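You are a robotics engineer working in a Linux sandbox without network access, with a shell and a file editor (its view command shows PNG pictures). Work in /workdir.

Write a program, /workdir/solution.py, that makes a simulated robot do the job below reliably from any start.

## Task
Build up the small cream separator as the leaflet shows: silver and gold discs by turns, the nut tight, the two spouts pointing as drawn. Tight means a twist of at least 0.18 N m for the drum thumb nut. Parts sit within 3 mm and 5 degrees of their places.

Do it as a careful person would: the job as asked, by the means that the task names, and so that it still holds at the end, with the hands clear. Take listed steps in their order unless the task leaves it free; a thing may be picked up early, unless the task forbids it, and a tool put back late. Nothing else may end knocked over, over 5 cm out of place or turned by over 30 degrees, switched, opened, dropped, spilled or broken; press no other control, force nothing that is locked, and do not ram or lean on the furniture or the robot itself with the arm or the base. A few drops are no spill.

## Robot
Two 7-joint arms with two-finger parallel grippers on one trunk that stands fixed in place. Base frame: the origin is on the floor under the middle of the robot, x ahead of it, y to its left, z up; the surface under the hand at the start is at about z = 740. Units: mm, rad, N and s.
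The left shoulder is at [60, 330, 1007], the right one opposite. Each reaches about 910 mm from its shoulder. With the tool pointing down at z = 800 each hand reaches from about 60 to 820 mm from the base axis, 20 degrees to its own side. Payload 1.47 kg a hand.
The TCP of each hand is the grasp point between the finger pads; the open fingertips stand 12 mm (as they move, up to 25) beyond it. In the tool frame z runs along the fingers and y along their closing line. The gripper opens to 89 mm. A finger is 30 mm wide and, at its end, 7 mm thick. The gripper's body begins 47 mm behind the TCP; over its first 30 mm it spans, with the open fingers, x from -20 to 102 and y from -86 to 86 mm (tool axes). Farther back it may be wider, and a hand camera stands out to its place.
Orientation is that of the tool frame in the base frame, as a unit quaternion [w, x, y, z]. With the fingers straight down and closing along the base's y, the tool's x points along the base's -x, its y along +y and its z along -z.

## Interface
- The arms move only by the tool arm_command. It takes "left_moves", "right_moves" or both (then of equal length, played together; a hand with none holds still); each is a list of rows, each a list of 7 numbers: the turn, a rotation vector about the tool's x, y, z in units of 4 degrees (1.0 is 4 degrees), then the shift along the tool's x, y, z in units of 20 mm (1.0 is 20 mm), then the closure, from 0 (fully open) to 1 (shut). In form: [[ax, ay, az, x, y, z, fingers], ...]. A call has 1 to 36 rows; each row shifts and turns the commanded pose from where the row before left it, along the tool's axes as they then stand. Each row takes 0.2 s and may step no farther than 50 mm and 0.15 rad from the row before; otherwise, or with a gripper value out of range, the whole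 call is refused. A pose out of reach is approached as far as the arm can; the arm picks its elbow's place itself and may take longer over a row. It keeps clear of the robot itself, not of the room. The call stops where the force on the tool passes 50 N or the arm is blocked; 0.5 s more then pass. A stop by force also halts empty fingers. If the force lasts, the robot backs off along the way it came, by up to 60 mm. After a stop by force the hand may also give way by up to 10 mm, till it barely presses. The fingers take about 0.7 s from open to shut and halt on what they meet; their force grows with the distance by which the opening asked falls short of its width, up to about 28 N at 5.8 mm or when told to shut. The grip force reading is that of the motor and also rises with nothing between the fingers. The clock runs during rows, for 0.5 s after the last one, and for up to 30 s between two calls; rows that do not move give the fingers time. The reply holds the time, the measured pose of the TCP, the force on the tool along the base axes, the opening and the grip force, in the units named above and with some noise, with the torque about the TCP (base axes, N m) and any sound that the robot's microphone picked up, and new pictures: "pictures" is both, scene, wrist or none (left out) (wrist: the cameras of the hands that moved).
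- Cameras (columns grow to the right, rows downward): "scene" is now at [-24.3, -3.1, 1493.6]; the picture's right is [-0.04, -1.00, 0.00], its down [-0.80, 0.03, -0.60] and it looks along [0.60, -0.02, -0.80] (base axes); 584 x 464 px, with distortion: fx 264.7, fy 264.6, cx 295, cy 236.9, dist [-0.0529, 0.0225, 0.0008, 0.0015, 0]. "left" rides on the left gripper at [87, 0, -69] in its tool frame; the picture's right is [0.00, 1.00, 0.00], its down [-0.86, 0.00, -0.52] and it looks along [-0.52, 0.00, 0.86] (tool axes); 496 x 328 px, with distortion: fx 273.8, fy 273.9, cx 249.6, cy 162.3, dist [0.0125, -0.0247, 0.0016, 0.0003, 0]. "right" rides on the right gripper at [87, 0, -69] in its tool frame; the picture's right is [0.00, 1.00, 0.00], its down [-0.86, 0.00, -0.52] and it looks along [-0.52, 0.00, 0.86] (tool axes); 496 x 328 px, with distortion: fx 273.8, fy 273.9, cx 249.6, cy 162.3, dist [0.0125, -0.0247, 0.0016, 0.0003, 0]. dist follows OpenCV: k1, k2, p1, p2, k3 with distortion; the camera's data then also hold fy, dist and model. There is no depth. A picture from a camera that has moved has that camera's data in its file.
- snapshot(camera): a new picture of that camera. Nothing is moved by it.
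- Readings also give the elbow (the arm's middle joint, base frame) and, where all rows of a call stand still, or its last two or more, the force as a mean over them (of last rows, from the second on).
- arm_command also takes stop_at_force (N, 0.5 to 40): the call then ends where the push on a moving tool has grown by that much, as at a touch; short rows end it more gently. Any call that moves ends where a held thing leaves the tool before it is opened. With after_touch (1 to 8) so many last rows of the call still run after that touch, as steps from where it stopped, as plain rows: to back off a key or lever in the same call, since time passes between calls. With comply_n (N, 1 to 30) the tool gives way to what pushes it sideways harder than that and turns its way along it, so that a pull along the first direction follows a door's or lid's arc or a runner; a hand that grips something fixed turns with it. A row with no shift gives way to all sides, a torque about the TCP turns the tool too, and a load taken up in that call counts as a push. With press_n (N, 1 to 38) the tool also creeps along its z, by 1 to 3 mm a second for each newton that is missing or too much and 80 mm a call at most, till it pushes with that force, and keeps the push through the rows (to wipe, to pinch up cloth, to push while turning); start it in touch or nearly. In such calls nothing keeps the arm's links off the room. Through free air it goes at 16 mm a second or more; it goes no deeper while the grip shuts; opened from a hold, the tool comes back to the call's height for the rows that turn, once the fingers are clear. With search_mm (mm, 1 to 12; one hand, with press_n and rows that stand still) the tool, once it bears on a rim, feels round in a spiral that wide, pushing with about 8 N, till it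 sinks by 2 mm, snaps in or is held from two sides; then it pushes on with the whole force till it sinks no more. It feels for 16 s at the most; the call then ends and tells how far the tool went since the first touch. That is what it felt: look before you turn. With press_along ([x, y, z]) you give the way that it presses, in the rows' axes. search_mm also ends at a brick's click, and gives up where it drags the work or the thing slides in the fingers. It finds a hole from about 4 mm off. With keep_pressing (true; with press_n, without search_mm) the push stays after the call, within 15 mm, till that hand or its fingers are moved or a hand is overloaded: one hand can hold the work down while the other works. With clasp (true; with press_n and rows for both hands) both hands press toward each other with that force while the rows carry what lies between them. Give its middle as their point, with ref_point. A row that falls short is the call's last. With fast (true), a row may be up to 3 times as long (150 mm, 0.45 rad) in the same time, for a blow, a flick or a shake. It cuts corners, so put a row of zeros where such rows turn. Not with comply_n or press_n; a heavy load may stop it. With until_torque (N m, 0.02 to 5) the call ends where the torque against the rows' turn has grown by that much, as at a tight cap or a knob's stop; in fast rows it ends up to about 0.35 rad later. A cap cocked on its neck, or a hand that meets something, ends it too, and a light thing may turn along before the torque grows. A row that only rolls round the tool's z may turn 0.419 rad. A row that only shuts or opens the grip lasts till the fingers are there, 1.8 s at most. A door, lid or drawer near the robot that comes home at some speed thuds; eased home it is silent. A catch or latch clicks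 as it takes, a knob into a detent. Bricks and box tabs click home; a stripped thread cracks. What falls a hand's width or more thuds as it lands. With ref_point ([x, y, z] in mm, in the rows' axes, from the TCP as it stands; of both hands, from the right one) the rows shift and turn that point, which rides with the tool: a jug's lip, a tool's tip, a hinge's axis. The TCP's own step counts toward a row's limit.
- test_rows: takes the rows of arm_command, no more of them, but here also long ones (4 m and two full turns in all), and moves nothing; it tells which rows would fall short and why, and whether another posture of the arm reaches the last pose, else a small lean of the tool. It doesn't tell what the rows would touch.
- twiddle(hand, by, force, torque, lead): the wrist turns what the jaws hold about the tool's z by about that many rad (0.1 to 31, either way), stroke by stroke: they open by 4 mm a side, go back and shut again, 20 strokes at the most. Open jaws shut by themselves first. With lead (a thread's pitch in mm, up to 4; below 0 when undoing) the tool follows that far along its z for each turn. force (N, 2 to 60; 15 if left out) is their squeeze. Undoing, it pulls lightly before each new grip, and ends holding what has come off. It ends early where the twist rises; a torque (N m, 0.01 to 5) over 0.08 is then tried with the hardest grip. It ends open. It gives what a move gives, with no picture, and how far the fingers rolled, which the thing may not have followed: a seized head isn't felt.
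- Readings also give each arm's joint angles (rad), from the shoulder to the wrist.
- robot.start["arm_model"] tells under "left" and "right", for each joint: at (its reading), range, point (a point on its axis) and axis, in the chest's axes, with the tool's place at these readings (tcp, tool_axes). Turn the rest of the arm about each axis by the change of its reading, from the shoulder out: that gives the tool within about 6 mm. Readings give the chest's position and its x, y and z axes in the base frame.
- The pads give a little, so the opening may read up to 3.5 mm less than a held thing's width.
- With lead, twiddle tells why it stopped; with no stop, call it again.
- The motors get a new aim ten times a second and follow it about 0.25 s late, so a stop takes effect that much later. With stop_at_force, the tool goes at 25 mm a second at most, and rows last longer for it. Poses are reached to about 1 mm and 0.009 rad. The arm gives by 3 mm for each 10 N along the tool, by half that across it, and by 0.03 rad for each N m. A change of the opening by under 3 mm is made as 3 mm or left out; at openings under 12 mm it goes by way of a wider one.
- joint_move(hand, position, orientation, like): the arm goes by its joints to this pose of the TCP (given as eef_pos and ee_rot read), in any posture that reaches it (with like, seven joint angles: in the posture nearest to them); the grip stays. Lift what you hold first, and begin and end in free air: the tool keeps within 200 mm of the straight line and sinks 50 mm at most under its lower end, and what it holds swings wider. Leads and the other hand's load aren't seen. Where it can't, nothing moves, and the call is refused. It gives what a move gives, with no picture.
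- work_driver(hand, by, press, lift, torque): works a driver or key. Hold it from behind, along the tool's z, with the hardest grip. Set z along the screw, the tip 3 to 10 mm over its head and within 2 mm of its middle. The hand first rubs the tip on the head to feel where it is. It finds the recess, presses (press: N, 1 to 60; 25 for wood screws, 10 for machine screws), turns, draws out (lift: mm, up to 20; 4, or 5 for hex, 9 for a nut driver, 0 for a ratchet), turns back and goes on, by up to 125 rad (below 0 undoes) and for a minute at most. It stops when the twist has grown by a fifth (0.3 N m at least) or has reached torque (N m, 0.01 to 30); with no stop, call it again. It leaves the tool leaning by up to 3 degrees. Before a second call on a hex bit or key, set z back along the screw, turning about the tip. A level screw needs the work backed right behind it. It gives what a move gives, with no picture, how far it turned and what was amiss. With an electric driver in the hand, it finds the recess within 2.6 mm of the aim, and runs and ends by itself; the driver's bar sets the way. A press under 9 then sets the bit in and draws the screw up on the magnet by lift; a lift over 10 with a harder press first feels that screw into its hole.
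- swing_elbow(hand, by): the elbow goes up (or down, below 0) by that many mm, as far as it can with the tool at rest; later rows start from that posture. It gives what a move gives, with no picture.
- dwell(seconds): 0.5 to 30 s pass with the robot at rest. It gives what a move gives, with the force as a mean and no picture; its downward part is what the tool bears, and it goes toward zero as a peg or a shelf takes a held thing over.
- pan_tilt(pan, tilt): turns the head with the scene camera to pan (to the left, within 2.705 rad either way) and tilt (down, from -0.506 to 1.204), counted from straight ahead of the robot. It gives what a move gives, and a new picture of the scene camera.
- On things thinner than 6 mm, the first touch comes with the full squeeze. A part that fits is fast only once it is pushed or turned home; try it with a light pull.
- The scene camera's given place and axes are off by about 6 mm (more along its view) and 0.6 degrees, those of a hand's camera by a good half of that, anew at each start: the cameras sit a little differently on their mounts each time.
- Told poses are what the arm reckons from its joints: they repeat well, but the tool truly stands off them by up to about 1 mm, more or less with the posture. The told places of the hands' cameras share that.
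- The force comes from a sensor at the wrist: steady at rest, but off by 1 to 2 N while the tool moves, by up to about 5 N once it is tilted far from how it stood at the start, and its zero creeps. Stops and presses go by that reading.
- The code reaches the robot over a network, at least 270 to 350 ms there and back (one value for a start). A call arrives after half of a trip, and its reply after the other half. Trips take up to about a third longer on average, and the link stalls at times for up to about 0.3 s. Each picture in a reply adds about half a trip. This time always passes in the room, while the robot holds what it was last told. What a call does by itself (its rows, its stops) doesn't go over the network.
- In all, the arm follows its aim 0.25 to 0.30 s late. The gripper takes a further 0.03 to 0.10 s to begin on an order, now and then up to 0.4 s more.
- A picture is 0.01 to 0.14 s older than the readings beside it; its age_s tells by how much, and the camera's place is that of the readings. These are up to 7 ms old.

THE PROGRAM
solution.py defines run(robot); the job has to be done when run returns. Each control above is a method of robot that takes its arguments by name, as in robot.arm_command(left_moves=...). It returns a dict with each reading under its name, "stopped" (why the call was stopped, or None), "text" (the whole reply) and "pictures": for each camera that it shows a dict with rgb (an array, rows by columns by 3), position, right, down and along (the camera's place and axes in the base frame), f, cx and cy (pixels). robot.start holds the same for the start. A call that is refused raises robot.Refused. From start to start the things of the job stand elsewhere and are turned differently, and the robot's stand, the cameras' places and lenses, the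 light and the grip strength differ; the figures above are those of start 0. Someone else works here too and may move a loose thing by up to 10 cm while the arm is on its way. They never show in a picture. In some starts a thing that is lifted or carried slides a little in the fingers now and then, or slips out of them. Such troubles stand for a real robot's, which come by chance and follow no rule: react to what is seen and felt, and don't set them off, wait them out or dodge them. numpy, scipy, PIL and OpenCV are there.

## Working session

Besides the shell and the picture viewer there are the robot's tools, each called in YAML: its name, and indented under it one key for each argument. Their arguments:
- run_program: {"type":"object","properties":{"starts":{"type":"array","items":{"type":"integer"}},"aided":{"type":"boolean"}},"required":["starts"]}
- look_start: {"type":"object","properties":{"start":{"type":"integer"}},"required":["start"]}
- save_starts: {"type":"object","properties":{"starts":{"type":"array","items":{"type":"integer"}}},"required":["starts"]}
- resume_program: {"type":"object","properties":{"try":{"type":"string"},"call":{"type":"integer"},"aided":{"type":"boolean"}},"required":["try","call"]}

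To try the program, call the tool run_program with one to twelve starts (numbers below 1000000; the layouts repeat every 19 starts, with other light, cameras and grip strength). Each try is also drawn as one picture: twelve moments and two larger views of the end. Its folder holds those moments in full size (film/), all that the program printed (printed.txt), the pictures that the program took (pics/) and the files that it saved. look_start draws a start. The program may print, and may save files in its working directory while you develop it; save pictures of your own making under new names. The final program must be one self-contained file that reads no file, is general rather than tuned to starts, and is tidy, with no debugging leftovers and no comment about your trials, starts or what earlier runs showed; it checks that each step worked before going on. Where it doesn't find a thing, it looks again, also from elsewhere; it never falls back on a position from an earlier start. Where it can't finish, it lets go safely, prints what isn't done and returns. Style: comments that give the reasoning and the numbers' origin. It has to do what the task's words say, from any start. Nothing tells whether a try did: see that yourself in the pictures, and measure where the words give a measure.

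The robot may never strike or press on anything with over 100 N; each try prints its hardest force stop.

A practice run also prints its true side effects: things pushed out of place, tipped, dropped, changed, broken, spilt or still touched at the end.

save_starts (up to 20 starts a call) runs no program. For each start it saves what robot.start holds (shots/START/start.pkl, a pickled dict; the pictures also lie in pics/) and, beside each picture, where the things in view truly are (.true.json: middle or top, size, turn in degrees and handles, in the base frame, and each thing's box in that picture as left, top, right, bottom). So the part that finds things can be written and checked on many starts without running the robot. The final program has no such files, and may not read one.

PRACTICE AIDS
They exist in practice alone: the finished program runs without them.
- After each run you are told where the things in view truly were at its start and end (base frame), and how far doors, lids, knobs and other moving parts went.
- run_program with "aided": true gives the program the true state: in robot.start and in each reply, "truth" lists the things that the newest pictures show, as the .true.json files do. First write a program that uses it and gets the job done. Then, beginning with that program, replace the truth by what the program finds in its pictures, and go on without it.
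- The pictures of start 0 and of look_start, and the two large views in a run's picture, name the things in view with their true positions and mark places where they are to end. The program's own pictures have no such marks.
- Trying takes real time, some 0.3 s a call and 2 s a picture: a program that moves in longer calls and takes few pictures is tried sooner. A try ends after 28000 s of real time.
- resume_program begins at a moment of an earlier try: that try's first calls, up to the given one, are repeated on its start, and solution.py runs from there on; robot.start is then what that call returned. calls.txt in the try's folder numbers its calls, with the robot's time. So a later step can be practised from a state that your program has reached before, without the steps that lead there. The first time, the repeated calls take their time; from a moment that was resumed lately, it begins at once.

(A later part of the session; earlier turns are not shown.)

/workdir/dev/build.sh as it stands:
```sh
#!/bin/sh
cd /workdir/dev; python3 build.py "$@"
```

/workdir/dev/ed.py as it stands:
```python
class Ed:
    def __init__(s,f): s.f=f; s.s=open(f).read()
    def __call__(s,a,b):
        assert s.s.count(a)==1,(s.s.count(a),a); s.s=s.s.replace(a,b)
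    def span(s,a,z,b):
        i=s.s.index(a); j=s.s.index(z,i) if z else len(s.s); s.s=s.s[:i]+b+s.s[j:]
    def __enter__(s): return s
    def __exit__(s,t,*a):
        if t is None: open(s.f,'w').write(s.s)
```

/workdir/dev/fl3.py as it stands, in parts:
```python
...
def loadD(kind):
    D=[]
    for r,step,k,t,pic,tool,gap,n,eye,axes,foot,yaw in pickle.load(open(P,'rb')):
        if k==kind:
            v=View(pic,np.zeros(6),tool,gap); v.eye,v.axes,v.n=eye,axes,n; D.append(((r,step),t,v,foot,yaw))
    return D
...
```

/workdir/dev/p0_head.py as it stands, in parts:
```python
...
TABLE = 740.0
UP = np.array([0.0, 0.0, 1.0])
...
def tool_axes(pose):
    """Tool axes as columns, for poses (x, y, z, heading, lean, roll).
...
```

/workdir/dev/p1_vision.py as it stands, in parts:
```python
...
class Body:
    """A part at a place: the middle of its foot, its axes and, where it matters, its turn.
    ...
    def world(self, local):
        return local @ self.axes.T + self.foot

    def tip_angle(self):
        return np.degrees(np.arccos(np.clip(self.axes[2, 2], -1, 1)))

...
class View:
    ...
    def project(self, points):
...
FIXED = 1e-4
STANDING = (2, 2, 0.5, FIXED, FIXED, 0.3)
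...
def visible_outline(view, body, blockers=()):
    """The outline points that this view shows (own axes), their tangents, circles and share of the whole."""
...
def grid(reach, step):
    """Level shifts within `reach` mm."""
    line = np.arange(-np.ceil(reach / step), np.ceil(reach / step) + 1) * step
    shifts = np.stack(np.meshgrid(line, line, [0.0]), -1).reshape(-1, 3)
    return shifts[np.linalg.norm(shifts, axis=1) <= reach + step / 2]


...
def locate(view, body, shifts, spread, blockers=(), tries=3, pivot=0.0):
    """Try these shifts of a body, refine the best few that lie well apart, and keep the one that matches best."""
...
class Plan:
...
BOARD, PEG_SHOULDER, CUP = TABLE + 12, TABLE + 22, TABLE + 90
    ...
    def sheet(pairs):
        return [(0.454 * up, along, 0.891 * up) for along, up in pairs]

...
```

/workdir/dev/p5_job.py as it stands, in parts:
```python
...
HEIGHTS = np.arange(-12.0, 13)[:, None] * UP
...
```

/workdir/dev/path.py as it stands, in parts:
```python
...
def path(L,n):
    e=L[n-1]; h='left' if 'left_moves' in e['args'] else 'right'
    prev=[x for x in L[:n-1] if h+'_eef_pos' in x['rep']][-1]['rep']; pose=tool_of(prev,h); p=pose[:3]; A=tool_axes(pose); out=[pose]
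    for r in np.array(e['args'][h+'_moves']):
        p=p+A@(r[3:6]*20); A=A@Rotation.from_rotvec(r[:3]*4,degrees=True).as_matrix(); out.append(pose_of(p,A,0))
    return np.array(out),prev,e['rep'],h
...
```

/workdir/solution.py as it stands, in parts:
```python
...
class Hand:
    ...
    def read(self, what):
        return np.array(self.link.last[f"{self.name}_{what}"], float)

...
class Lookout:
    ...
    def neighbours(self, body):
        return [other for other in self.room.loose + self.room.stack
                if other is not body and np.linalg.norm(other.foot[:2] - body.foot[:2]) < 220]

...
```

```bash
cd /workdir/dev; cat rz.py | sed -n 1,40p | cut -c1-200; cat > /tmp/sh2.py <<'EOF'
import sys; sys.path.insert(0,'/workdir/dev')
from fl3 import *
ims=[]
for kind,rr in (('base',('36:68',31)),('tank',('36:69',257)),('hood',('36:76',118))):
    dd={d[1]:d for d in loadD(kind) if d[0]==rr}
    for t in('shut','hover'):
        v=dd[t][2]; b=Body(kind,dd[t][3]); s=locate(v,b,grid(4,1),(1,1,1.5,.02,.02,.3),tries=6)
        im=cv2.resize(v.rgb,None,fx=1.3,fy=1.3).astype(np.uint8)
        p=visible_outline(v,s)[0]
        for q in v.project(s.world(p)): cv2.circle(im,tuple(np.round((q+.5)*1.3-.5).astype(int).tolist()),1,(255,0,255),-1)
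        ims.append(im); print(kind,t,s.foot-b.foot,s.merit,s.tip_angle())
sheet([ims[i] for i in (0,2,4,1,3,5)],'/workdir/tmp/a.png',3)
EOF
python3 /tmp/sh2.py; grep -E "^\[(3[0-9]|4[0-4])\]" ../runs/036_start68/dbg.txt | cut -c1-150
```

```text
from core import *
import sys
def rzmap(pairs,rmax,z0,z1,st=.25):
    R=np.arange(2,rmax,st); Z=np.arange(z0,z1,.5); A=np.arange(0,360,10.); acc=np.zeros((len(Z),len(R)))
    for v,b in pairs:
        P=b.world(R[None,:,None,None]*toward(A)+Z[:,None,None,None]*UP); T=toward(A+90)@b.axes.T
        n=v.normals(P,T); px=v.project(P).reshape(len(Z),-1,2); n=n.reshape(len(Z),-1,2)
        d=np.linalg.norm(v.sample(v.rgb,px+.5*n,cv2.INTER_CUBIC)-v.sample(v.rgb,px-.5*n,cv2.INTER_CUBIC),axis=2)*v.sample(v.clear,px,0)
        acc+=(d/(d+15)).reshape(len(Z),len(R),-1).mean(2)
    acc/=len(pairs)
    pk=(acc==ndimage.maximum_filter(acc,(9,5)))&(acc>.6*acc.max())
    print(sorted([(float(R[j]),float(Z[i]),round(float(acc[i,j]),2)) for i,j in zip(*np.nonzero(pk))],key=lambda t:-t[2])[:10])
    return cv2.applyColorMap(cv2.resize((acc[::-1]/acc.max()*255).astype(np.uint8),None,fx=2,fy=4),cv2.COLORMAP_TURBO)[...,::-1]
if __name__=='__main__':
    M=pickle.load(open('mounts.pkl','rb')); D={}
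    for s in SURV:
        L=load(f'7:{s}'); B=true_bodies(s); mm={h:M[s,h] for h in('left','right')}
        for v in views(L,'survey',mm)+views(L,'cal',mm):
            for b in B:
                if b.kind not in('cream','milk','chamber','tank','stand'): continue
                if visible_outline(v,b,[o for o in B if o is not b and np.linalg.norm(o.foot-b.foot)<200])[3]<.5: continue
                D.setdefault(b.kind,[]).append((v,fit(v,b,[2,2,.5,1e-4,1e-4])))
    ims=[]
    for k,p in D.items():
        print(k,len(p)); h=SHAPES[k].height; ims.append(rzmap(p[:90],SHAPES[k].radius+5,-3 if h<60 else h-45,h+8))
    sheet(ims,'/workdir/tmp/a.png',3,list(D))
base shut [1.05 1.02 0.2 ] 0.23800027133360466 0.22414709766452812
base hover [ 0.12  0.39 -1.21] 0.8677725563909775 0.1780925106725434
tank shut [ 0.06  0.93 -0.16] 0.5956752345981232 0.057274358145567264
tank hover [-3.33  0.11  0.24] 0.5716374269005847 0.3462521431110525
hood shut [-0.12 -0.82  1.49] 0.8628654970760233 0.6049557582778844
hood hover [0.38 0.01 1.46] 0.8632266941864465 0.5420906370190491
[31] marks base [ 1.05  0.16 -0.05] 0.96 0.91
[31] marks 52.0 0.17
[31] ===== base right [353.55 -25.66 809.16  16.02   0.     0.  ] [449.35 -49.17 904.04  54.02   0.     0.  ] -52.88
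[32] look base [ 0.75 -0.81 -0.3 ] 0.98 0.96
[34] down 0.0 0.05
[35] gap 14.1 20.1 [ 0.2 -0.1 -0.1]
[35] shut [0. 0. 0.] 0.0 0.0
[36] held [-0.4   0.27  1.47] tip 0.24 0.6 0.31 0.5 14.1
[37] held [ 0.06  0.32 -0.  ] tip 0.15 0.84 0.76 0.5 14.1
[38] held [-0.37  0.67 -0.17] tip 0.11 0.81 0.48 0.5 14.1
[41] placed -0.66 [ 0.1  0.  -0.3] 14.1 [0. 0. 0.]
[44] check base [ 0.   -0.01  0.14] tip 0.23 1.0 0.99
[44] ===== silver right [292.32 178.59 777.09  65.44   0.     0.  ] [449.35 -49.17 874.92  35.79   0.     0.  ] -49.76
```

View /workdir/tmp/a.png

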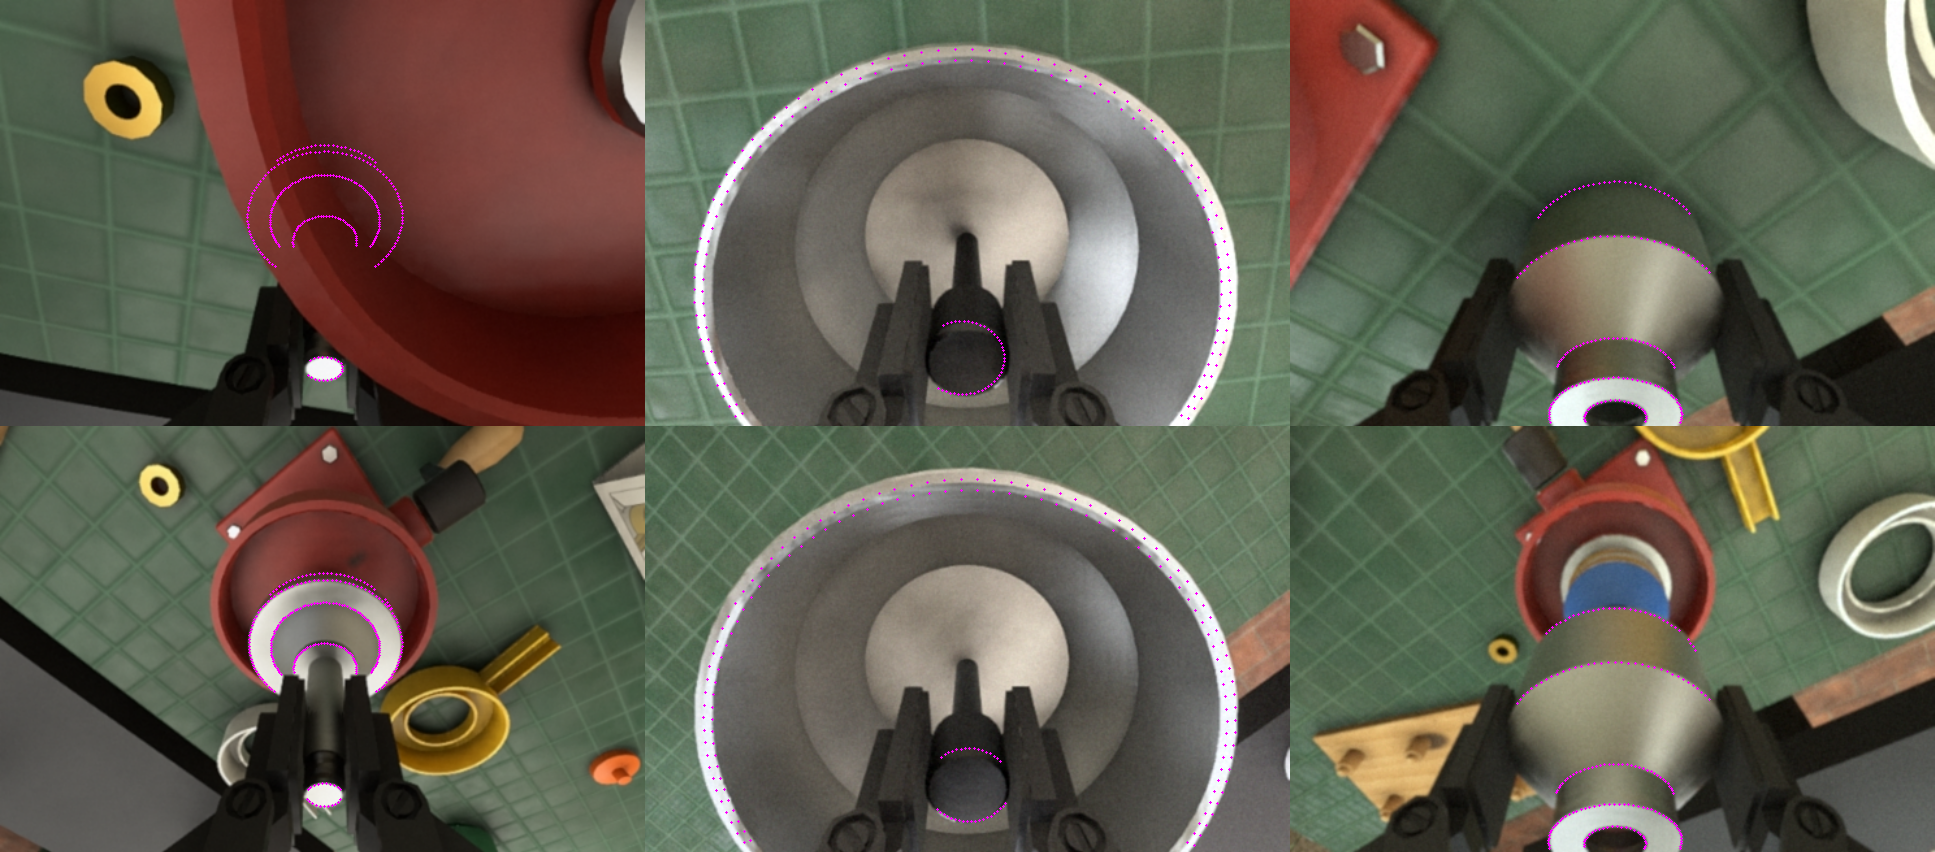

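```bash
cd /workdir/dev; cat > /tmp/sh.py <<'EOF'
import sys; sys.path.insert(0,'/workdir/dev')
from fl3 import *
for kind in ('milk','cream','chamber','hood','tank'):
    D=loadD(kind); rows=[]
    for r in sorted({d[0] for d in D}):
        dd={d[1]:d for d in D if d[0]==r}
        if not all(t in dd for t in('look','shut')): continue
        v=dd['look'][2]; z=dd['look'][3][2]; z=min((TABLE,PEG_SHOULDER,BOARD),key=lambda q:abs(q-z)) if z<780 else z
        b=Body(kind,np.r_[dd['look'][3][:2],z]); s=locate(v,b,grid(8,1),STANDING); b.foot[:2]=s.foot[:2]
        v=dd['shut'][2]; ax=tool_axes(v.tool); o=[]
        for shifts,sz in ((grid(4,1),1.5 if b.shape.wide else .02),((grid(4,1)+np.arange(-3,3.1,1)[:,None,None]*UP).reshape(-1,3),1.5)):
            seen=locate(v,b,shifts,(1,1,sz,FIXED,FIXED,.3))
            o+=[seen.merit,*(seen.foot-dd['shut'][3])]
        rows.append(o)
        if min(o[0],o[4])<.7 or np.hypot(o[1]-o[5],o[2]-o[6])>.5 and kind!='hood': print('  ',kind,r,round(s.merit,2),np.round(o,2))
    rows=np.array(rows); print(kind,len(rows),rows[:,::4].mean(0),rows[:,::4].min(0),rows.std(0))
EOF
python3 /tmp/sh.py; grep -E "^\[(25[6-9]|26[0-9]|27[0-9])\]" ../runs/036_start69/dbg.txt | cut -c1-150
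```

```text
milk 24 [0.87 0.87] [0.82 0.82] [0.02 0.64 0.71 0.39 0.02 0.65 0.72 0.42]
cream 24 [0.87 0.87] [0.81 0.81] [0.02 0.53 0.76 0.45 0.02 0.52 0.76 0.49]
chamber 23 [0.94 0.94] [0.89 0.89] [0.02 0.63 0.78 0.31 0.02 0.64 0.76 0.33]
   hood ('33:57', 118) 0.99 [ 0.68  0.33  0.9   0.    0.88  1.91 -0.82  1.36]
   hood ('33:58', 124) 1.0 [ 0.66 -0.77  0.77  0.    0.89 -0.08  1.17  1.2 ]
   hood ('33:65', 125) 0.97 [ 0.65  0.37  0.16  0.    0.91 -0.08  0.91  0.69]
   hood ('36:68', 125) 1.0 [ 0.63 -1.86  0.93  0.    0.87 -0.43  0.3   0.86]
   hood ('36:69', 126) 0.98 [0.65 2.27 1.3  0.   0.98 2.69 1.6  0.81]
   hood ('36:74', 122) 1.0 [0.69 0.56 0.32 0.   0.95 1.31 0.93 0.54]
   hood ('36:76', 118) 0.92 [ 0.3  -0.85 -0.06  0.    0.82  0.42 -1.23  1.44]
hood 24 [0.77 0.9 ] [0.3  0.72] [0.14 0.82 0.48 0.   0.06 0.89 0.69 0.43]
   tank ('36:69', 257) 0.81 [ 0.53 -0.04  1.08 -0.23  0.88  0.77 -0.38  1.32]
   tank ('36:73', 247) 0.92 [ 0.61 -2.57  0.15  0.29  0.92 -2.7  -0.32  0.61]
tank 25 [0.87 0.9 ] [0.53 0.82] [0.1  0.85 0.8  0.43 0.04 0.89 0.77 0.52]
[257] check float [-0.25  0.25  2.95] tip 0.69 0.9 1.0
[257] ===== tank left [656.78 277.05 851.64  -5.08  16.     0.  ] [ 550.95 -101.78 1053.27  -41.35   16.      0.  ] -43.1
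[260] look tank [-0.33 -0.79  0.62] 0.84 1.0
[262] down 0.56 0.67
[263] gap 24.0 22.2 [-1.4 -0.6  1.3]
[263] shut [-0.18 -0.03 -0.47] 0.53 0.0
[264] held [-0.87 -0.02  0.01] tip 0.2 0.57 0.42 0.53 24.0
[265] held [ 1.41 -0.4  -0.95] tip 0.2 0.6 0.34 0.57 24.0
[266] held [ 0.34 -0.29 -0.47] tip 0.24 0.62 0.51 0.6 24.0
[268] placed 0.5 [-0.8 -0.3 -0.7] 24.0 [0. 0. 0.]
[271] check tank [-0.02  0.69  0.74] tip 0.23 0.82 1.0
```

```bash
cd /workdir/dev; cat > /tmp/e.py <<'EOF'
from ed import Ed
with Ed('p5_job.py') as r:
    r('''        spread = (1, 1, 1.5 if body.shape.wide else 0.02, FIXED, FIXED, 0.3)
        seen = locate(view, body, grid(4, 1), spread, self.neighbours(body))
''','''        heights, doubt = (HEIGHTS[9:16], 1.5) if body.shape.wide else (np.zeros((1, 3)), 0.02)
        shifts = (grid(4, 1) + heights[:, None]).reshape(-1, 3)
        seen = locate(view, body, shifts, (1, 1, doubt, FIXED, FIXED, 0.3), self.neighbours(body))
''')
    r("HEIGHTS[9:16]","np.arange(-3.0, 4)[:, None] * UP")
EOF
PYTHONPATH=. python3 /tmp/e.py; ./build.sh; python3 -c "import ast;ast.parse(open('../solution.py').read())"
```

```text
(no output)
```

run_program:
  starts: [73,69,76,79,80,81,82,83,84,85,86,87]
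  aided: true

```text
start 73: the program ran to its end; ended at 1109 s after 303 calls; force stops 0; side effects: none; picture: runs/038_start73/film.png
truly, at the start (base frame, mm): drum base middle [378.0, 118.0, 779.0], turned 118.0 degrees; cone disc middle [458.0, 311.0, 771.0], turned -91.0 degrees; cone disc middle [372.0, 400.0, 771.0], turned -91.0 degrees; cone disc middle [369.0, 224.0, 771.0], turned -91.0 degrees; cone disc middle [457.0, 223.0, 771.0], turned -91.0 degrees; cone disc middle [370.0, 312.0, 771.0], turned -91.0 degrees; top disc middle [460.0, 399.0, 775.0], turned -91.0 degrees; drum hood middle [357.0, -44.0, 770.0], turned -29.0 degrees; milk spout middle [405.0, -220.0, 759.0], turned 159.0 degrees; cream spout middle [640.0, -218.0, 759.0], turned -100.0 degrees; float chamber middle [528.0, -427.0, 762.0], turned 27.0 degrees; float middle [664.0, -394.0, 752.0], turned -54.0 degrees; milk tank middle [642.0, 312.0, 794.0], turned 148.0 degrees; drum thumb nut middle [789.0, 63.0, 746.0], turned -122.0 degrees; peg board middle [414.0, 311.0, 760.0], turned -91.0 degrees; separator stand crank middle [652.0, 0.0, 781.0], turned to 0.0 degrees (shut 0.0, open 360.0)
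truly, at the end (base frame, mm): milk spout middle [528.0, 24.0, 863.0], turned 135.0 degrees; cream spout middle [527.0, -23.0, 893.0], turned -135.0 degrees; float chamber middle [550.0, 0.0, 926.0], turned 49.0 degrees; milk tank middle [550.0, -1.0, 995.0], turned 116.0 degrees; peg board middle [414.0, 311.0, 760.0], turned -91.0 degrees
truly, parts that move: separator stand crank turns from 0 (shut) to 360 (open) degrees: 0 at the start, 0 to 0 on the way, 0 at the end
Trouble: the hand met something over the milk spout.
Trouble: the right hand stopped short (stopped in row 10 (right hand): the held thing left the tool; the commanded pose is now the measured one).
Trouble: the right hand stopped short (stopped in row 6 (right hand): the held thing left the tool; the commanded pose is now the measured one).
The separator is built up.
calls 303 cpu 104.7

start 69: the program ran to its end; ended at 919 s after 258 calls; force stops 0; side effects: none; picture: runs/038_start69/film.png
truly, at the start (base frame, mm): drum base middle [621.0, 2.0, 779.0], turned 51.0 degrees; cone disc middle [452.0, 216.0, 771.0], turned -89.0 degrees; cone disc middle [362.0, 302.0, 771.0], turned -89.0 degrees; cone disc middle [365.0, 126.0, 771.0], turned -89.0 degrees; cone disc middle [453.0, 128.0, 771.0], turned -89.0 degrees; cone disc middle [364.0, 214.0, 771.0], turned -89.0 degrees; top disc middle [450.0, 304.0, 775.0], turned -89.0 degrees; drum hood middle [433.0, -62.0, 770.0], turned 151.0 degrees; milk spout middle [405.0, -304.0, 759.0], turned 162.0 degrees; cream spout middle [580.0, -308.0, 759.0], turned -90.0 degrees; float chamber middle [499.0, -514.0, 762.0], turned 107.0 degrees; float middle [711.0, -324.0, 752.0], turned 47.0 degrees;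 milk tank middle [654.0, 276.0, 794.0], turned 84.0 degrees; drum thumb nut middle [586.0, 127.0, 746.0], turned -172.0 degrees; separator stand crank middle [652.0, -100.0, 781.0], turned to 0.0 degrees (shut 0.0, open 360.0); peg board middle [408.0, 215.0, 760.0], turned -89.0 degrees
truly, at the end (base frame, mm): milk spout middle [528.0, -77.0, 863.0], turned 136.0 degrees; cream spout middle [528.0, -123.0, 893.0], turned -135.0 degrees; float chamber middle [550.0, -100.0, 926.0], turned 145.0 degrees; milk tank middle [551.0, -101.0, 995.0], turned 47.0 degrees
truly, parts that move: separator stand crank turns from 0 (shut) to 360 (open) degrees: 0 at the start, 0 to 0 on the way, 0 at the end
Trouble: the nut has left the stem.
The separator is built up.
calls 258 cpu 44.2

start 76: the program ran to its end; ended at 822 s after 230 calls; force stops 0; side effects: none; picture: runs/038_start76/film.png
truly, at the start (base frame, mm): drum base middle [410.0, 112.0, 779.0], turned 74.0 degrees; cone disc middle [484.0, 314.0, 771.0], turned -110.0 degrees; cone disc middle [431.0, 426.0, 771.0], turned -110.0 degrees; cone disc middle [372.0, 261.0, 771.0], turned -110.0 degrees; cone disc middle [455.0, 231.0, 771.0], turned -110.0 degrees; cone disc middle [402.0, 343.0, 771.0], turned -110.0 degrees; top disc middle [514.0, 397.0, 775.0], turned -110.0 degrees; drum hood middle [409.0, -40.0, 770.0], turned -78.0 degrees; milk spout middle [408.0, -219.0, 759.0], turned -87.0 degrees; cream spout middle [589.0, -114.0, 760.0], turned 176.0 degrees; float chamber middle [492.0, -398.0, 762.0], turned -10.0 degrees; float middle [641.0, -352.0, 752.0], turned 78.0 degrees; milk tank middle [798.0, 233.0, 794.0], turned 46.0 degrees; drum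 thumb nut middle [525.0, 149.0, 746.0], turned -61.0 degrees; separator stand crank middle [652.0, 0.0, 781.0], turned to 0.0 degrees (shut 0.0, open 360.0); peg board middle [443.0, 329.0, 760.0], turned -110.0 degrees
truly, at the end (base frame, mm): milk spout middle [526.0, 24.0, 863.0], turned 134.0 degrees; cream spout middle [528.0, -23.0, 893.0], turned -135.0 degrees; float chamber middle [550.0, 0.0, 926.0], turned 30.0 degrees; milk tank middle [550.0, 0.0, 995.0], turned 19.0 degrees; peg board middle [443.0, 329.0, 760.0], turned -110.0 degrees
truly, parts that move: separator stand crank turns from 0 (shut) to 360 (open) degrees: 0 at the start, 0 to 0 on the way, 0 at the end
The separator is built up.
calls 230 cpu 42.0

start 79: the program ran to its end; ended at 851 s after 239 calls; force stops 0; side effects: none; picture: runs/038_start79/film.png
truly, at the start (base frame, mm): drum base middle [524.0, -147.0, 779.0], turned -25.0 degrees; cone disc middle [581.0, 196.0, 771.0], turned -87.0 degrees; cone disc middle [488.0, 279.0, 771.0], turned -87.0 degrees; cone disc middle [497.0, 103.0, 771.0], turned -87.0 degrees; cone disc middle [585.0, 108.0, 771.0], turned -87.0 degrees; cone disc middle [493.0, 191.0, 771.0], turned -87.0 degrees; top disc middle [576.0, 283.0, 775.0], turned -87.0 degrees; drum hood middle [486.0, -253.0, 770.0], turned 71.0 degrees; milk spout middle [511.0, -396.0, 759.0], turned -180.0 degrees; cream spout middle [730.0, -329.0, 759.0], turned -160.0 degrees; float chamber middle [489.0, -544.0, 762.0], turned 171.0 degrees; float middle [784.0, -461.0, 752.0], turned -84.0 degrees; milk tank middle [908.0, 171.0, 794.0], turned 68.0 degrees; drum thumb nut middle [546.0, -26.0, 746.0], turned -127.0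 degrees; peg board middle [537.0, 193.0, 760.0], turned -87.0 degrees
truly, at the end (base frame, mm): milk spout middle [628.0, -77.0, 863.0], turned 135.0 degrees; cream spout middle [627.0, -123.0, 893.0], turned -136.0 degrees; float chamber middle [650.0, -100.0, 926.0], turned -151.0 degrees; milk tank middle [649.0, -100.0, 995.0], turned 72.0 degrees
truly, parts that move: separator stand crank turns from 0 (shut) to 360 (open) degrees: 0 at the start, 0 to 0 on the way, 0 at the end
The separator is built up.
calls 239 cpu 42.4

start 80: the program ran to its end; ended at 934 s after 264 calls; force stops 0; side effects: none; picture: runs/038_start80/film.png
truly, at the start (base frame, mm): drum base middle [722.0, 67.0, 779.0], turned 114.0 degrees; cone disc middle [477.0, 66.0, 771.0], turned -89.0 degrees; cone disc middle [388.0, 153.0, 771.0], turned -89.0 degrees; cone disc middle [390.0, -23.0, 771.0], turned -89.0 degrees; cone disc middle [478.0, -22.0, 771.0], turned -89.0 degrees; cone disc middle [389.0, 65.0, 771.0], turned -89.0 degrees; top disc middle [476.0, 154.0, 775.0], turned -89.0 degrees; drum hood middle [447.0, -172.0, 770.0], turned 50.0 degrees; milk spout middle [404.0, -370.0, 759.0], turned -89.0 degrees; cream spout middle [632.0, -340.0, 759.0], turned 18.0 degrees; float chamber middle [427.0, -589.0, 762.0], turned 78.0 degrees; float middle [653.0, -488.0, 752.0], turned -1.0 degrees; milk tank middle [689.0, 247.0, 794.0], turned -167.0 degrees; drum thumb nut middle [767.0, -48.0, 746.0], turned -103.0 degrees; peg board middle [433.0, 66.0, 760.0], turned -89.0 degrees; separator stand crank middle [652.0, -150.0, 781.0], turned to 0.0 degrees (shut 0.0, open 360.0)
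truly, at the end (base frame, mm): milk spout middle [527.0, -127.0, 863.0], turned 135.0 degrees; cream spout middle [528.0, -173.0, 893.0], turned -134.0 degrees; float chamber middle [550.0, -150.0, 926.0], turned 127.0 degrees; milk tank middle [550.0, -151.0, 995.0], turned 156.0 degrees
truly, parts that move: separator stand crank turns from 0 (shut) to 360 (open) degrees: 0 at the start, 0 to 0 on the way, 0 at the end
Trouble: the milk spout has gone from under the hand.
The separator is built up.
calls 264 cpu 46.4

start 81: the program ran to its end; ended at 1047 s after 235 calls; force stops 0; side effects: none; picture: runs/038_start81/film.png
truly, at the start (base frame, mm): drum base middle [423.0, -84.0, 779.0], turned -87.0 degrees; cone disc middle [558.0, 109.0, 771.0], turned -96.0 degrees; cone disc middle [479.0, 205.0, 771.0], turned -96.0 degrees; cone disc middle [462.0, 30.0, 771.0], turned -96.0 degrees; cone disc middle [549.0, 21.0, 771.0], turned -96.0 degrees; cone disc middle [470.0, 118.0, 771.0], turned -96.0 degrees; top disc middle [567.0, 196.0, 775.0], turned -96.0 degrees; drum hood middle [448.0, -221.0, 770.0], turned -5.0 degrees; milk spout middle [465.0, -398.0, 759.0], turned -51.0 degrees; cream spout middle [690.0, -317.0, 759.0], turned -73.0 degrees; float chamber middle [501.0, -635.0, 762.0], turned 64.0 degrees; float middle [710.0, -473.0, 752.0], turned 58.0 degrees; milk tank middle [758.0, 204.0, 794.0], turned 126.0 degrees; drum thumb nut middle [784.0, -68.0, 746.0], turned 78.0 degrees; peg board middle [514.0, 113.0, 760.0], turned -96.0 degrees
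truly, at the end (base frame, mm): drum base middle [599.0, -150.0, 874.0], turned -89.0 degrees; cone disc middle [564.0, -53.0, 748.0], turned -76.0 degrees; cone disc middle [599.0, -151.0, 869.0], turned -99.0 degrees; cone disc middle [599.0, -150.0, 854.0], turned -114.0 degrees; cone disc middle [600.0, -150.0, 859.0], turned -117.0 degrees; cone disc middle [600.0, -149.0, 864.0], turned -86.0 degrees; top disc middle [567.0, 196.0, 775.0], turned -96.0 degrees; drum hood middle [448.0, -221.0, 770.0], turned -5.0 degrees; milk spout middle [465.0, -398.0, 759.0], turned -51.0 degrees; cream spout middle [690.0, -317.0, 759.0], turned -73.0 degrees; float chamber middle [501.0, -635.0, 762.0], turned 64.0 degrees; float middle [710.0, -473.0, 752.0], turned 58.0 degrees; milk tank middle [758.0, 204.0, 794.0], turned 126.0 degrees; drum thumb nut middle [784.0, -68.0, 746.0], turned 78.0 degrees
truly, parts that move: separator stand crank turns from 0 (shut) to 360 (open) degrees: 0 at the start, 0 to 0 on the way, 0 at the end
Trouble: the right hand stopped short (stopped in row 8 (right hand): the held thing left the tool; the commanded pose is now the measured one).
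Trouble: no hand can take the silver disc.
Trouble: the hand met something over the silver disc.
Trouble: no hand can take the silver disc.
Trouble: the silver disc is not where it was.
Trouble: no hand can take the silver disc.
Trouble: the silver disc was not found.
Not done: silver disc, top disc, drum hood, thumb nut, milk spout, cream spout, float chamber, float, milk tank.
calls 235 cpu 215.2

start 82: the program ran to its end; ended at 883 s after 243 calls; force stops 0; side effects: none; picture: runs/038_start82/film.png
truly, at the start (base frame, mm): drum base middle [415.0, -105.0, 779.0], turned 53.0 degrees; cone disc middle [478.0, 151.0, 771.0], turned -88.0 degrees; cone disc middle [387.0, 235.0, 771.0], turned -88.0 degrees; cone disc middle [393.0, 60.0, 771.0], turned -88.0 degrees; cone disc middle [481.0, 63.0, 771.0], turned -88.0 degrees; cone disc middle [390.0, 148.0, 771.0], turned -88.0 degrees; top disc middle [475.0, 239.0, 775.0], turned -88.0 degrees; drum hood middle [662.0, -196.0, 770.0], turned 165.0 degrees; milk spout middle [406.0, -332.0, 759.0], turned 116.0 degrees; cream spout middle [624.0, -361.0, 759.0], turned 143.0 degrees; float chamber middle [534.0, -673.0, 762.0], turned 8.0 degrees; float middle [629.0, -553.0, 752.0], turned -118.0 degrees; milk tank middle [751.0, 137.0, 794.0], turned -84.0 degrees; drum thumb nut middle [542.0, -35.0, 746.0], turned 168.0 degrees; peg board middle [434.0, 149.0, 760.0], turned -88.0 degrees
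truly, at the end (base frame, mm): milk spout middle [527.0, -127.0, 863.0], turned 135.0 degrees; cream spout middle [527.0, -173.0, 893.0], turned -135.0 degrees; float chamber middle [550.0, -150.0, 926.0], turned 54.0 degrees; milk tank middle [550.0, -151.0, 995.0], turned -112.0 degrees
truly, parts that move: separator stand crank turns from 0 (shut) to 360 (open) degrees: 0 at the start, 0 to 0 on the way, 0 at the end
The separator is built up.
calls 243 cpu 42.0

start 83: the program ran to its end; ended at 942 s after 271 calls; force stops 0; side effects: none; picture: runs/038_start83/film.png
truly, at the start (base frame, mm): drum base middle [455.0, 27.0, 779.0], turned -25.0 degrees; cone disc middle [596.0, 250.0, 771.0], turned -98.0 degrees; cone disc middle [521.0, 350.0, 771.0], turned -98.0 degrees; cone disc middle [497.0, 175.0, 771.0], turned -98.0 degrees; cone disc middle [584.0, 163.0, 771.0], turned -98.0 degrees; cone disc middle [509.0, 262.0, 771.0], turned -98.0 degrees; top disc middle [608.0, 338.0, 775.0], turned -98.0 degrees; drum hood middle [474.0, -125.0, 770.0], turned -48.0 degrees; milk spout middle [511.0, -291.0, 759.0], turned -104.0 degrees; cream spout middle [714.0, -236.0, 759.0], turned -94.0 degrees; float chamber middle [459.0, -501.0, 762.0], turned 144.0 degrees; float middle [619.0, -446.0, 752.0], turned -145.0 degrees; milk tank middle [778.0, -13.0, 794.0], turned 27.0 degrees; drum thumb nut middle [576.0, 1.0, 746.0], turned 107.0 degrees; peg board middle [553.0, 256.0, 760.0], turned -98.0 degrees
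truly, at the end (base frame, mm): drum base middle [600.0, -100.0, 874.0], turned -1.0 degrees; cone disc middle [599.0, -99.0, 864.0], turned -117.0 degrees; cone disc middle [599.0, -100.0, 854.0], turned -128.0 degrees; cone disc middle [599.0, -99.0, 859.0], turned -117.0 degrees; top disc middle [599.0, -100.0, 883.0], turned -146.0 degrees; drum hood middle [599.0, -100.0, 873.0], turned -87.0 degrees; milk spout middle [578.0, -76.0, 863.0], turned 134.0 degrees; cream spout middle [577.0, -124.0, 893.0], turned -135.0 degrees; float chamber middle [600.0, -101.0, 926.0], turned -179.0 degrees; milk tank middle [601.0, -100.0, 995.0], turned 27.0 degrees; drum thumb nut middle [600.0, -100.0, 910.0], turned 158.0 degrees
truly, parts that move: separator stand crank turns from 0 (shut) to 360 (open) degrees: 0 at the start, 0 to 0 on the way, 0 at the end
Trouble: the drum base is not where it was.
Trouble: the milk spout does not sit right.
The separator is built up.
calls 271 cpu 45.0

start 84: the program ran to its end; ended at 865 s after 242 calls; force stops 0; side effects: none; picture: runs/038_start84/film.png
truly, at the start (base frame, mm): drum base middle [734.0, -29.0, 779.0], turned 73.0 degrees; cone disc middle [505.0, 100.0, 771.0], turned -92.0 degrees; cone disc middle [420.0, 191.0, 771.0], turned -92.0 degrees; cone disc middle [414.0, 15.0, 771.0], turned -92.0 degrees; cone disc middle [502.0, 12.0, 771.0], turned -92.0 degrees; cone disc middle [417.0, 103.0, 771.0], turned -92.0 degrees; top disc middle [508.0, 188.0, 775.0], turned -92.0 degrees; drum hood middle [486.0, -93.0, 770.0], turned 38.0 degrees; milk spout middle [517.0, -273.0, 759.0], turned -67.0 degrees; cream spout middle [709.0, -299.0, 759.0], turned -114.0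 degrees; float chamber middle [532.0, -549.0, 762.0], turned -162.0 degrees; float middle [723.0, -524.0, 752.0], turned 165.0 degrees; milk tank middle [715.0, 322.0, 794.0], turned -180.0 degrees; drum thumb nut middle [607.0, 30.0, 746.0], turned 74.0 degrees; peg board middle [461.0, 101.0, 760.0], turned -92.0 degrees
truly, at the end (base frame, mm): milk spout middle [576.0, -77.0, 863.0], turned 135.0 degrees; cream spout middle [578.0, -124.0, 893.0], turned -135.0 degrees; float chamber middle [601.0, -100.0, 926.0], turned -123.0 degrees; milk tank middle [601.0, -100.0, 995.0], turned 143.0 degrees
truly, parts that move: separator stand crank turns from 0 (shut) to 360 (open) degrees: 0 at the start, 0 to 0 on the way, 0 at the end
The separator is built up.
calls 242 cpu 43.3

start 85: the program ran to its end; ended at 939 s after 257 calls; force stops 0; side effects: none; picture: runs/038_start85/film.png
truly, at the start (base frame, mm): drum base middle [485.0, 8.0, 779.0], turned -147.0 degrees; cone disc middle [572.0, 209.0, 771.0], turned -85.0 degrees; cone disc middle [477.0, 289.0, 771.0], turned -85.0 degrees; cone disc middle [492.0, 114.0, 771.0], turned -85.0 degrees; cone disc middle [580.0, 121.0, 771.0], turned -85.0 degrees; cone disc middle [485.0, 201.0, 771.0], turned -85.0 degrees; top disc middle [565.0, 297.0, 775.0], turned -85.0 degrees; drum hood middle [512.0, -120.0, 770.0], turned 153.0 degrees; milk spout middle [531.0, -309.0, 759.0], turned 165.0 degrees; cream spout middle [753.0, -320.0, 759.0], turned 131.0 degrees; float chamber middle [611.0, -557.0, 762.0], turned 67.0 degrees; float middle [758.0, -507.0, 752.0], turned -11.0 degrees; milk tank middle [730.0, 226.0, 794.0], turned 89.0 degrees; drum thumb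 nut middle [565.0, -9.0, 746.0], turned 171.0 degrees; peg board middle [529.0, 205.0, 760.0], turned -85.0 degrees
truly, at the end (base frame, mm): milk spout middle [627.0, -76.0, 863.0], turned 136.0 degrees; cream spout middle [627.0, -123.0, 893.0], turned -135.0 degrees; float chamber middle [651.0, -100.0, 926.0], turned 101.0 degrees; milk tank middle [651.0, -101.0, 995.0], turned 60.0 degrees
truly, parts that move: separator stand crank turns from 0 (shut) to 360 (open) degrees: 0 at the start, 0 to 0 on the way, 0 at the end
Trouble: the left hand stopped short (stopped in row 6 (left hand): the held thing left the tool; the commanded pose is now the measured one).
The separator is built up.
calls 257 cpu 79.8

start 86: the program ran to its end; ended at 1003 s after 281 calls; force stops 0; side effects: none; picture: runs/038_start86/film.png
truly, at the start (base frame, mm): drum base middle [380.0, -14.0, 779.0], turned -18.0 degrees; cone disc middle [473.0, 194.0, 771.0], turned -93.0 degrees; cone disc middle [390.0, 287.0, 771.0], turned -93.0 degrees; cone disc middle [380.0, 111.0, 771.0], turned -93.0 degrees; cone disc middle [468.0, 106.0, 771.0], turned -93.0 degrees; cone disc middle [385.0, 199.0, 771.0], turned -93.0 degrees; top disc middle [478.0, 281.0, 775.0], turned -93.0 degrees; drum hood middle [379.0, -141.0, 770.0], turned -19.0 degrees; milk spout middle [389.0, -303.0, 759.0], turned 77.0 degrees; cream spout middle [557.0, -358.0, 759.0], turned 96.0 degrees; float chamber middle [541.0, -562.0, 762.0], turned -152.0 degrees; float middle [706.0, -70.0, 752.0], turned 78.0 degrees; milk tank middle [736.0, 130.0, 794.0], turned 76.0 degrees; drum thumb nut middle [568.0, -169.0, 746.0], turned -50.0 degrees; peg board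 middle [429.0, 196.0, 760.0], turned -93.0 degrees; separator stand crank middle [602.0, -100.0, 781.0], turned to 0.0 degrees (shut 0.0, open 360.0)
truly, at the end (base frame, mm): milk spout middle [478.0, -77.0, 863.0], turned 135.0 degrees; cream spout middle [477.0, -123.0, 893.0], turned -136.0 degrees; float chamber middle [499.0, -100.0, 926.0], turned -112.0 degrees; milk tank middle [500.0, -100.0, 995.0], turned 48.0 degrees
truly, parts that move: separator stand crank turns from 0 (shut) to 360 (open) degrees: 0 at the start, 0 to 0 on the way, 0 at the end
Trouble: the right hand stopped short (stopped in row 26 (right hand): the held thing left the tool; the commanded pose is now the measured one).
The separator is built up.
calls 281 cpu 72.9

start 87: the program ran to its end; ended at 871 s after 241 calls; force stops 0; side effects: none; picture: runs/038_start87/film.png
truly, at the start (base frame, mm): drum base middle [354.0, -26.0, 779.0], turned -128.0 degrees; cone disc middle [363.0, 280.0, 771.0], turned -80.0 degrees; cone disc middle [261.0, 351.0, 771.0], turned -80.0 degrees; cone disc middle [292.0, 178.0, 771.0], turned -80.0 degrees; cone disc middle [379.0, 193.0, 771.0], turned -80.0 degrees; cone disc middle [277.0, 264.0, 771.0], turned -80.0 degrees; top disc middle [347.0, 367.0, 775.0], turned -80.0 degrees; drum hood middle [518.0, 137.0, 770.0], turned 128.0 degrees; milk spout middle [278.0, -221.0, 759.0], turned -104.0 degrees; cream spout middle [476.0, -241.0, 759.0], turned 13.0 degrees; float chamber middle [343.0, -487.0, 762.0], turned -9.0 degrees; float middle [567.0, -444.0, 752.0], turned 133.0 degrees; milk tank middle [694.0, 204.0, 794.0], turned -98.0 degrees; drum thumb nut middle [388.0, 57.0,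 746.0], turned -107.0 degrees; separator stand crank middle [552.0, -50.0, 781.0], turned to 0.0 degrees (shut 0.0, open 360.0); peg board middle [320.0, 272.0, 760.0], turned -80.0 degrees
truly, at the end (base frame, mm): milk spout middle [427.0, -26.0, 863.0], turned 135.0 degrees; cream spout middle [427.0, -73.0, 893.0], turned -135.0 degrees; float chamber middle [450.0, -50.0, 926.0], turned 24.0 degrees; milk tank middle [451.0, -51.0, 995.0], turned -131.0 degrees; peg board middle [320.0, 272.0, 760.0], turned -80.0 degrees
truly, parts that move: separator stand crank turns from 0 (shut) to 360 (open) degrees: 0 at the start, 0 to 0 on the way, 0 at the end
The separator is built up.
calls 241 cpu 43.4
```

```bash
cd /workdir/dev; d=../runs/038_start81; n=$(grep -n TROUBLE $d/dbg.txt | head -1 | cut -d: -f1); tail -n +$((n-8)) $d/dbg.txt | grep -v "strays silver \[\]" | cut -c1-170 | head -70
```

```text
[71] check gold [-0.    0.01  1.61] tip 1.48 0.9 0.83
[71] ===== silver right [557.56 107.94 777.11  41.33   0.     0.  ] [ 599.54 -149.13  876.27   18.5     0.      0.  ] -52.73
[72] look silver [ 1.29  0.92 -0.28] 1.0 0.94
[75] down 0.99 0.81
[76] gap 54.4 15.4 [ 0.2 -0.4 -0.2]
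[76] shut [ 0.8   0.54 -0.  ] 0.73 -0.13
[77] held [-1.34 -0.2   0.72] tip 0.61 0.93 0.6 0.73 54.4
[78]   TEXT arm_command ['stopped in row 8 (right hand): the held thing left the tool; the commanded pose is now the measured one']
[78] TROUBLE the right hand stopped short (stopped in row 8 (right hand): the held thing left the tool; the commanded pose is now the measured one) 
[84] check silver [-0.    0.   -3.19] tip 1.3 0.88 0.11
[85] check silver [-0.01 -0.   -4.54] tip 0.76 0.92 0.11
[86] check silver [-0.   -0.   -2.94] tip 0.27 0.9 0.11
[86] search ['silver'] [512.  -53.8 740. ] 0
[87]   strays silver [([560.0, -53.0, 770.0], 0.7), ([563.0, -53.0, 748.0], 1.0), ([329.0, 17.0, 748.0], 0.72), ([561.0, -54.0, 748.0], 1.0), ([734.0, -173.0, 748.0], 0.4
[90]   measure silver [563.76 -52.81 747.83] tip 0.1 low -0.47 0.99
[90] ===== silver right [470.17 118.29 777.1   47.52   0.     0.  ] [ 599.54 -149.13  876.27   48.5     0.      0.  ] -50.35
[91] look silver [ 1.07 -0.6  -0.2 ] 0.98 0.98
[94] down 1.0 0.8
[95] gap 55.1 23.9 [ 0.2 -0.1 -0.1]
[95] shut [ 0.54  0.26 -0.  ] 0.93 -0.11
[96] held [-0.76  0.6   0.13] tip 0.82 0.93 0.5 0.93 55.1
[97] held [-1.02  0.25  0.33] tip 1.03 0.91 0.58 0.93 55.1
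[98] held [-1.04  0.19  0.08] tip 0.98 0.92 0.49 0.93 55.1
[101] placed -0.03 [-0.2 -0.4 -0.5] 55.1 [0. 0. 0.]
[104] check silver [-0.    0.01  1.88] tip 1.33 0.89 0.98
[104] ===== gold right [478.41 205.91 777.07  52.     0.     0.  ] [ 599.54 -149.13  881.07   48.5     0.      0.  ] -45.74
[105] look gold [ 1.35 -0.62 -0.21] 0.99 1.0
[108] down 0.98 0.8
[109] gap 55.4 26.3 [ 0.5 -0.4 -0.1]
[109] shut [ 0.59  0.61 -0.  ] 0.78 -0.06
[110] held [-0.82 -0.11  0.67] tip 0.42 0.9 0.83 0.78 55.4
[111] held [-0.83 -0.21  0.87] tip 0.47 0.93 0.71 0.78 55.4
[112] held [-0.64  0.1   0.69] tip 0.52 0.96 0.74 0.78 55.4
[115] placed 0.24 [ 0.2 -0.3 -0.5] 55.4 [0. 0. 0.]
[118] check gold [ 0.   -0.01  3.26] tip 0.54 0.89 0.85
[118] TROUBLE no hand can take the silver disc 
[123] search ['silver'] [563.76 -52.82 740.  ] 0
[124]   strays silver [([564.0, -53.0, 770.0], 0.67), ([563.0, -53.0, 748.0], 1.0), ([461.0, -246.0, 748.0], 0.5), ([342.0, 15.0, 748.0], 0.74)]
[126]   measure silver [352.8   22.3  753.25] tip 60.46 low -15.18 0.26
[126] search ['silver'] [563.76 -52.82 740.  ] 80
[127]   strays silver [([564.0, -53.0, 770.0], 0.69), ([564.0, -53.0, 748.0], 0.99), ([340.0, -85.0, 748.0], 0.74), ([722.0, -176.0, 748.0], 0.4)]
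[129]   measure silver [340.92 -81.93 756.23] tip 61.3 low -12.28 0.28
[129] search ['silver'] [563.76 -52.82 740.  ] -80
[130]   strays silver [([564.0, -53.0, 770.0], 0.68), ([564.0, -53.0, 748.0], 1.0)]
[130] search ['silver'] [380. 300. 740.] 60
[132] search ['silver'] [700. 300. 740.] 60
[134] search ['silver'] [380.  30. 740.] 60
[135]   strays silver [([551.0, -45.0, 770.0], 0.76), ([563.0, -51.0, 748.0], 0.95), ([333.0, -58.0, 748.0], 0.53), ([586.0, -156.0, 748.0], 0.14)]
[135] search ['silver'] [700.  30. 740.] 60
[136] search ['silver'] [ 380. -240.  740.] 60
[138] search ['silver'] [ 700. -240.  740.] 60
[139]   strays silver [([886.0, -156.0, 748.0], 0.4), ([515.0, -75.0, 748.0], 0.0), ([575.0, -154.0, 748.0], 0.0), ([563.0, -118.0, 838.0], 0.1), ([612.0, -172.0, 838.0],
[141]   measure silver [ 582.   -160.38  838.25] tip 119.08 low 77.07 0.67
[141] ===== silver right [ 580.78 -161.31  854.89   37.51   55.      0.  ] [ 460.   -100.    767.77   74.87  -25.      0.  ] -4.92
[141] unwind [ 48.82  38.62 -59.87  71.28  32.37  87.38  37.82] [ 228.1 -207.  1220.1]
[144] look silver [ 1.93 -2.02  0.26] 0.81 0.99
[147] TROUBLE the hand met something over the silver disc 
[152] search ['silver', 'hood', 'milk', 'cream'] [ 589.72 -157.98  740.  ] 0
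[153]   stock cream [ 681. -285.  740.] 0.99
[153]   strays silver [([563.0, -54.0, 748.0], 0.92), ([561.0, -52.0, 748.0], 1.0), ([504.0, -451.0, 748.0], 0.92), ([472.0, -341.0, 748.0], 0.82)]
[155]   measure silver [563.81 -52.87 747.84] tip 0.05 low -0.44 0.97
[155] search ['hood', 'milk'] [ 445.26 -372.49  740.  ] 0
[156]   stock milk [ 445. -373.  740.] 0.93
[156]   stock hood [ 448. -222.  740.] 0.97
[156] TROUBLE no hand can take the silver disc 
[162] search ['silver'] [563.81 -52.86 740.  ] 0
[163]   strays silver [([564.0, -53.0, 770.0], 0.67), ([564.0, -53.0, 748.0], 1.0), ([342.0, 16.0, 748.0], 0.7), ([461.0, -246.0, 748.0], 0.55)]
[165]   measure silver [351.53   7.2  771.56] tip 89.44 low 3.48 0.25
[165] search ['silver'] [563.81 -52.86 740.  ] 80
[166]   strays silver [([564.0, -53.0, 770.0], 0.68), ([564.0, -53.0, 748.0], 1.0), ([341.0, -84.0, 748.0], 0.72), ([724.0, -177.0, 748.0], 0.37)]
```

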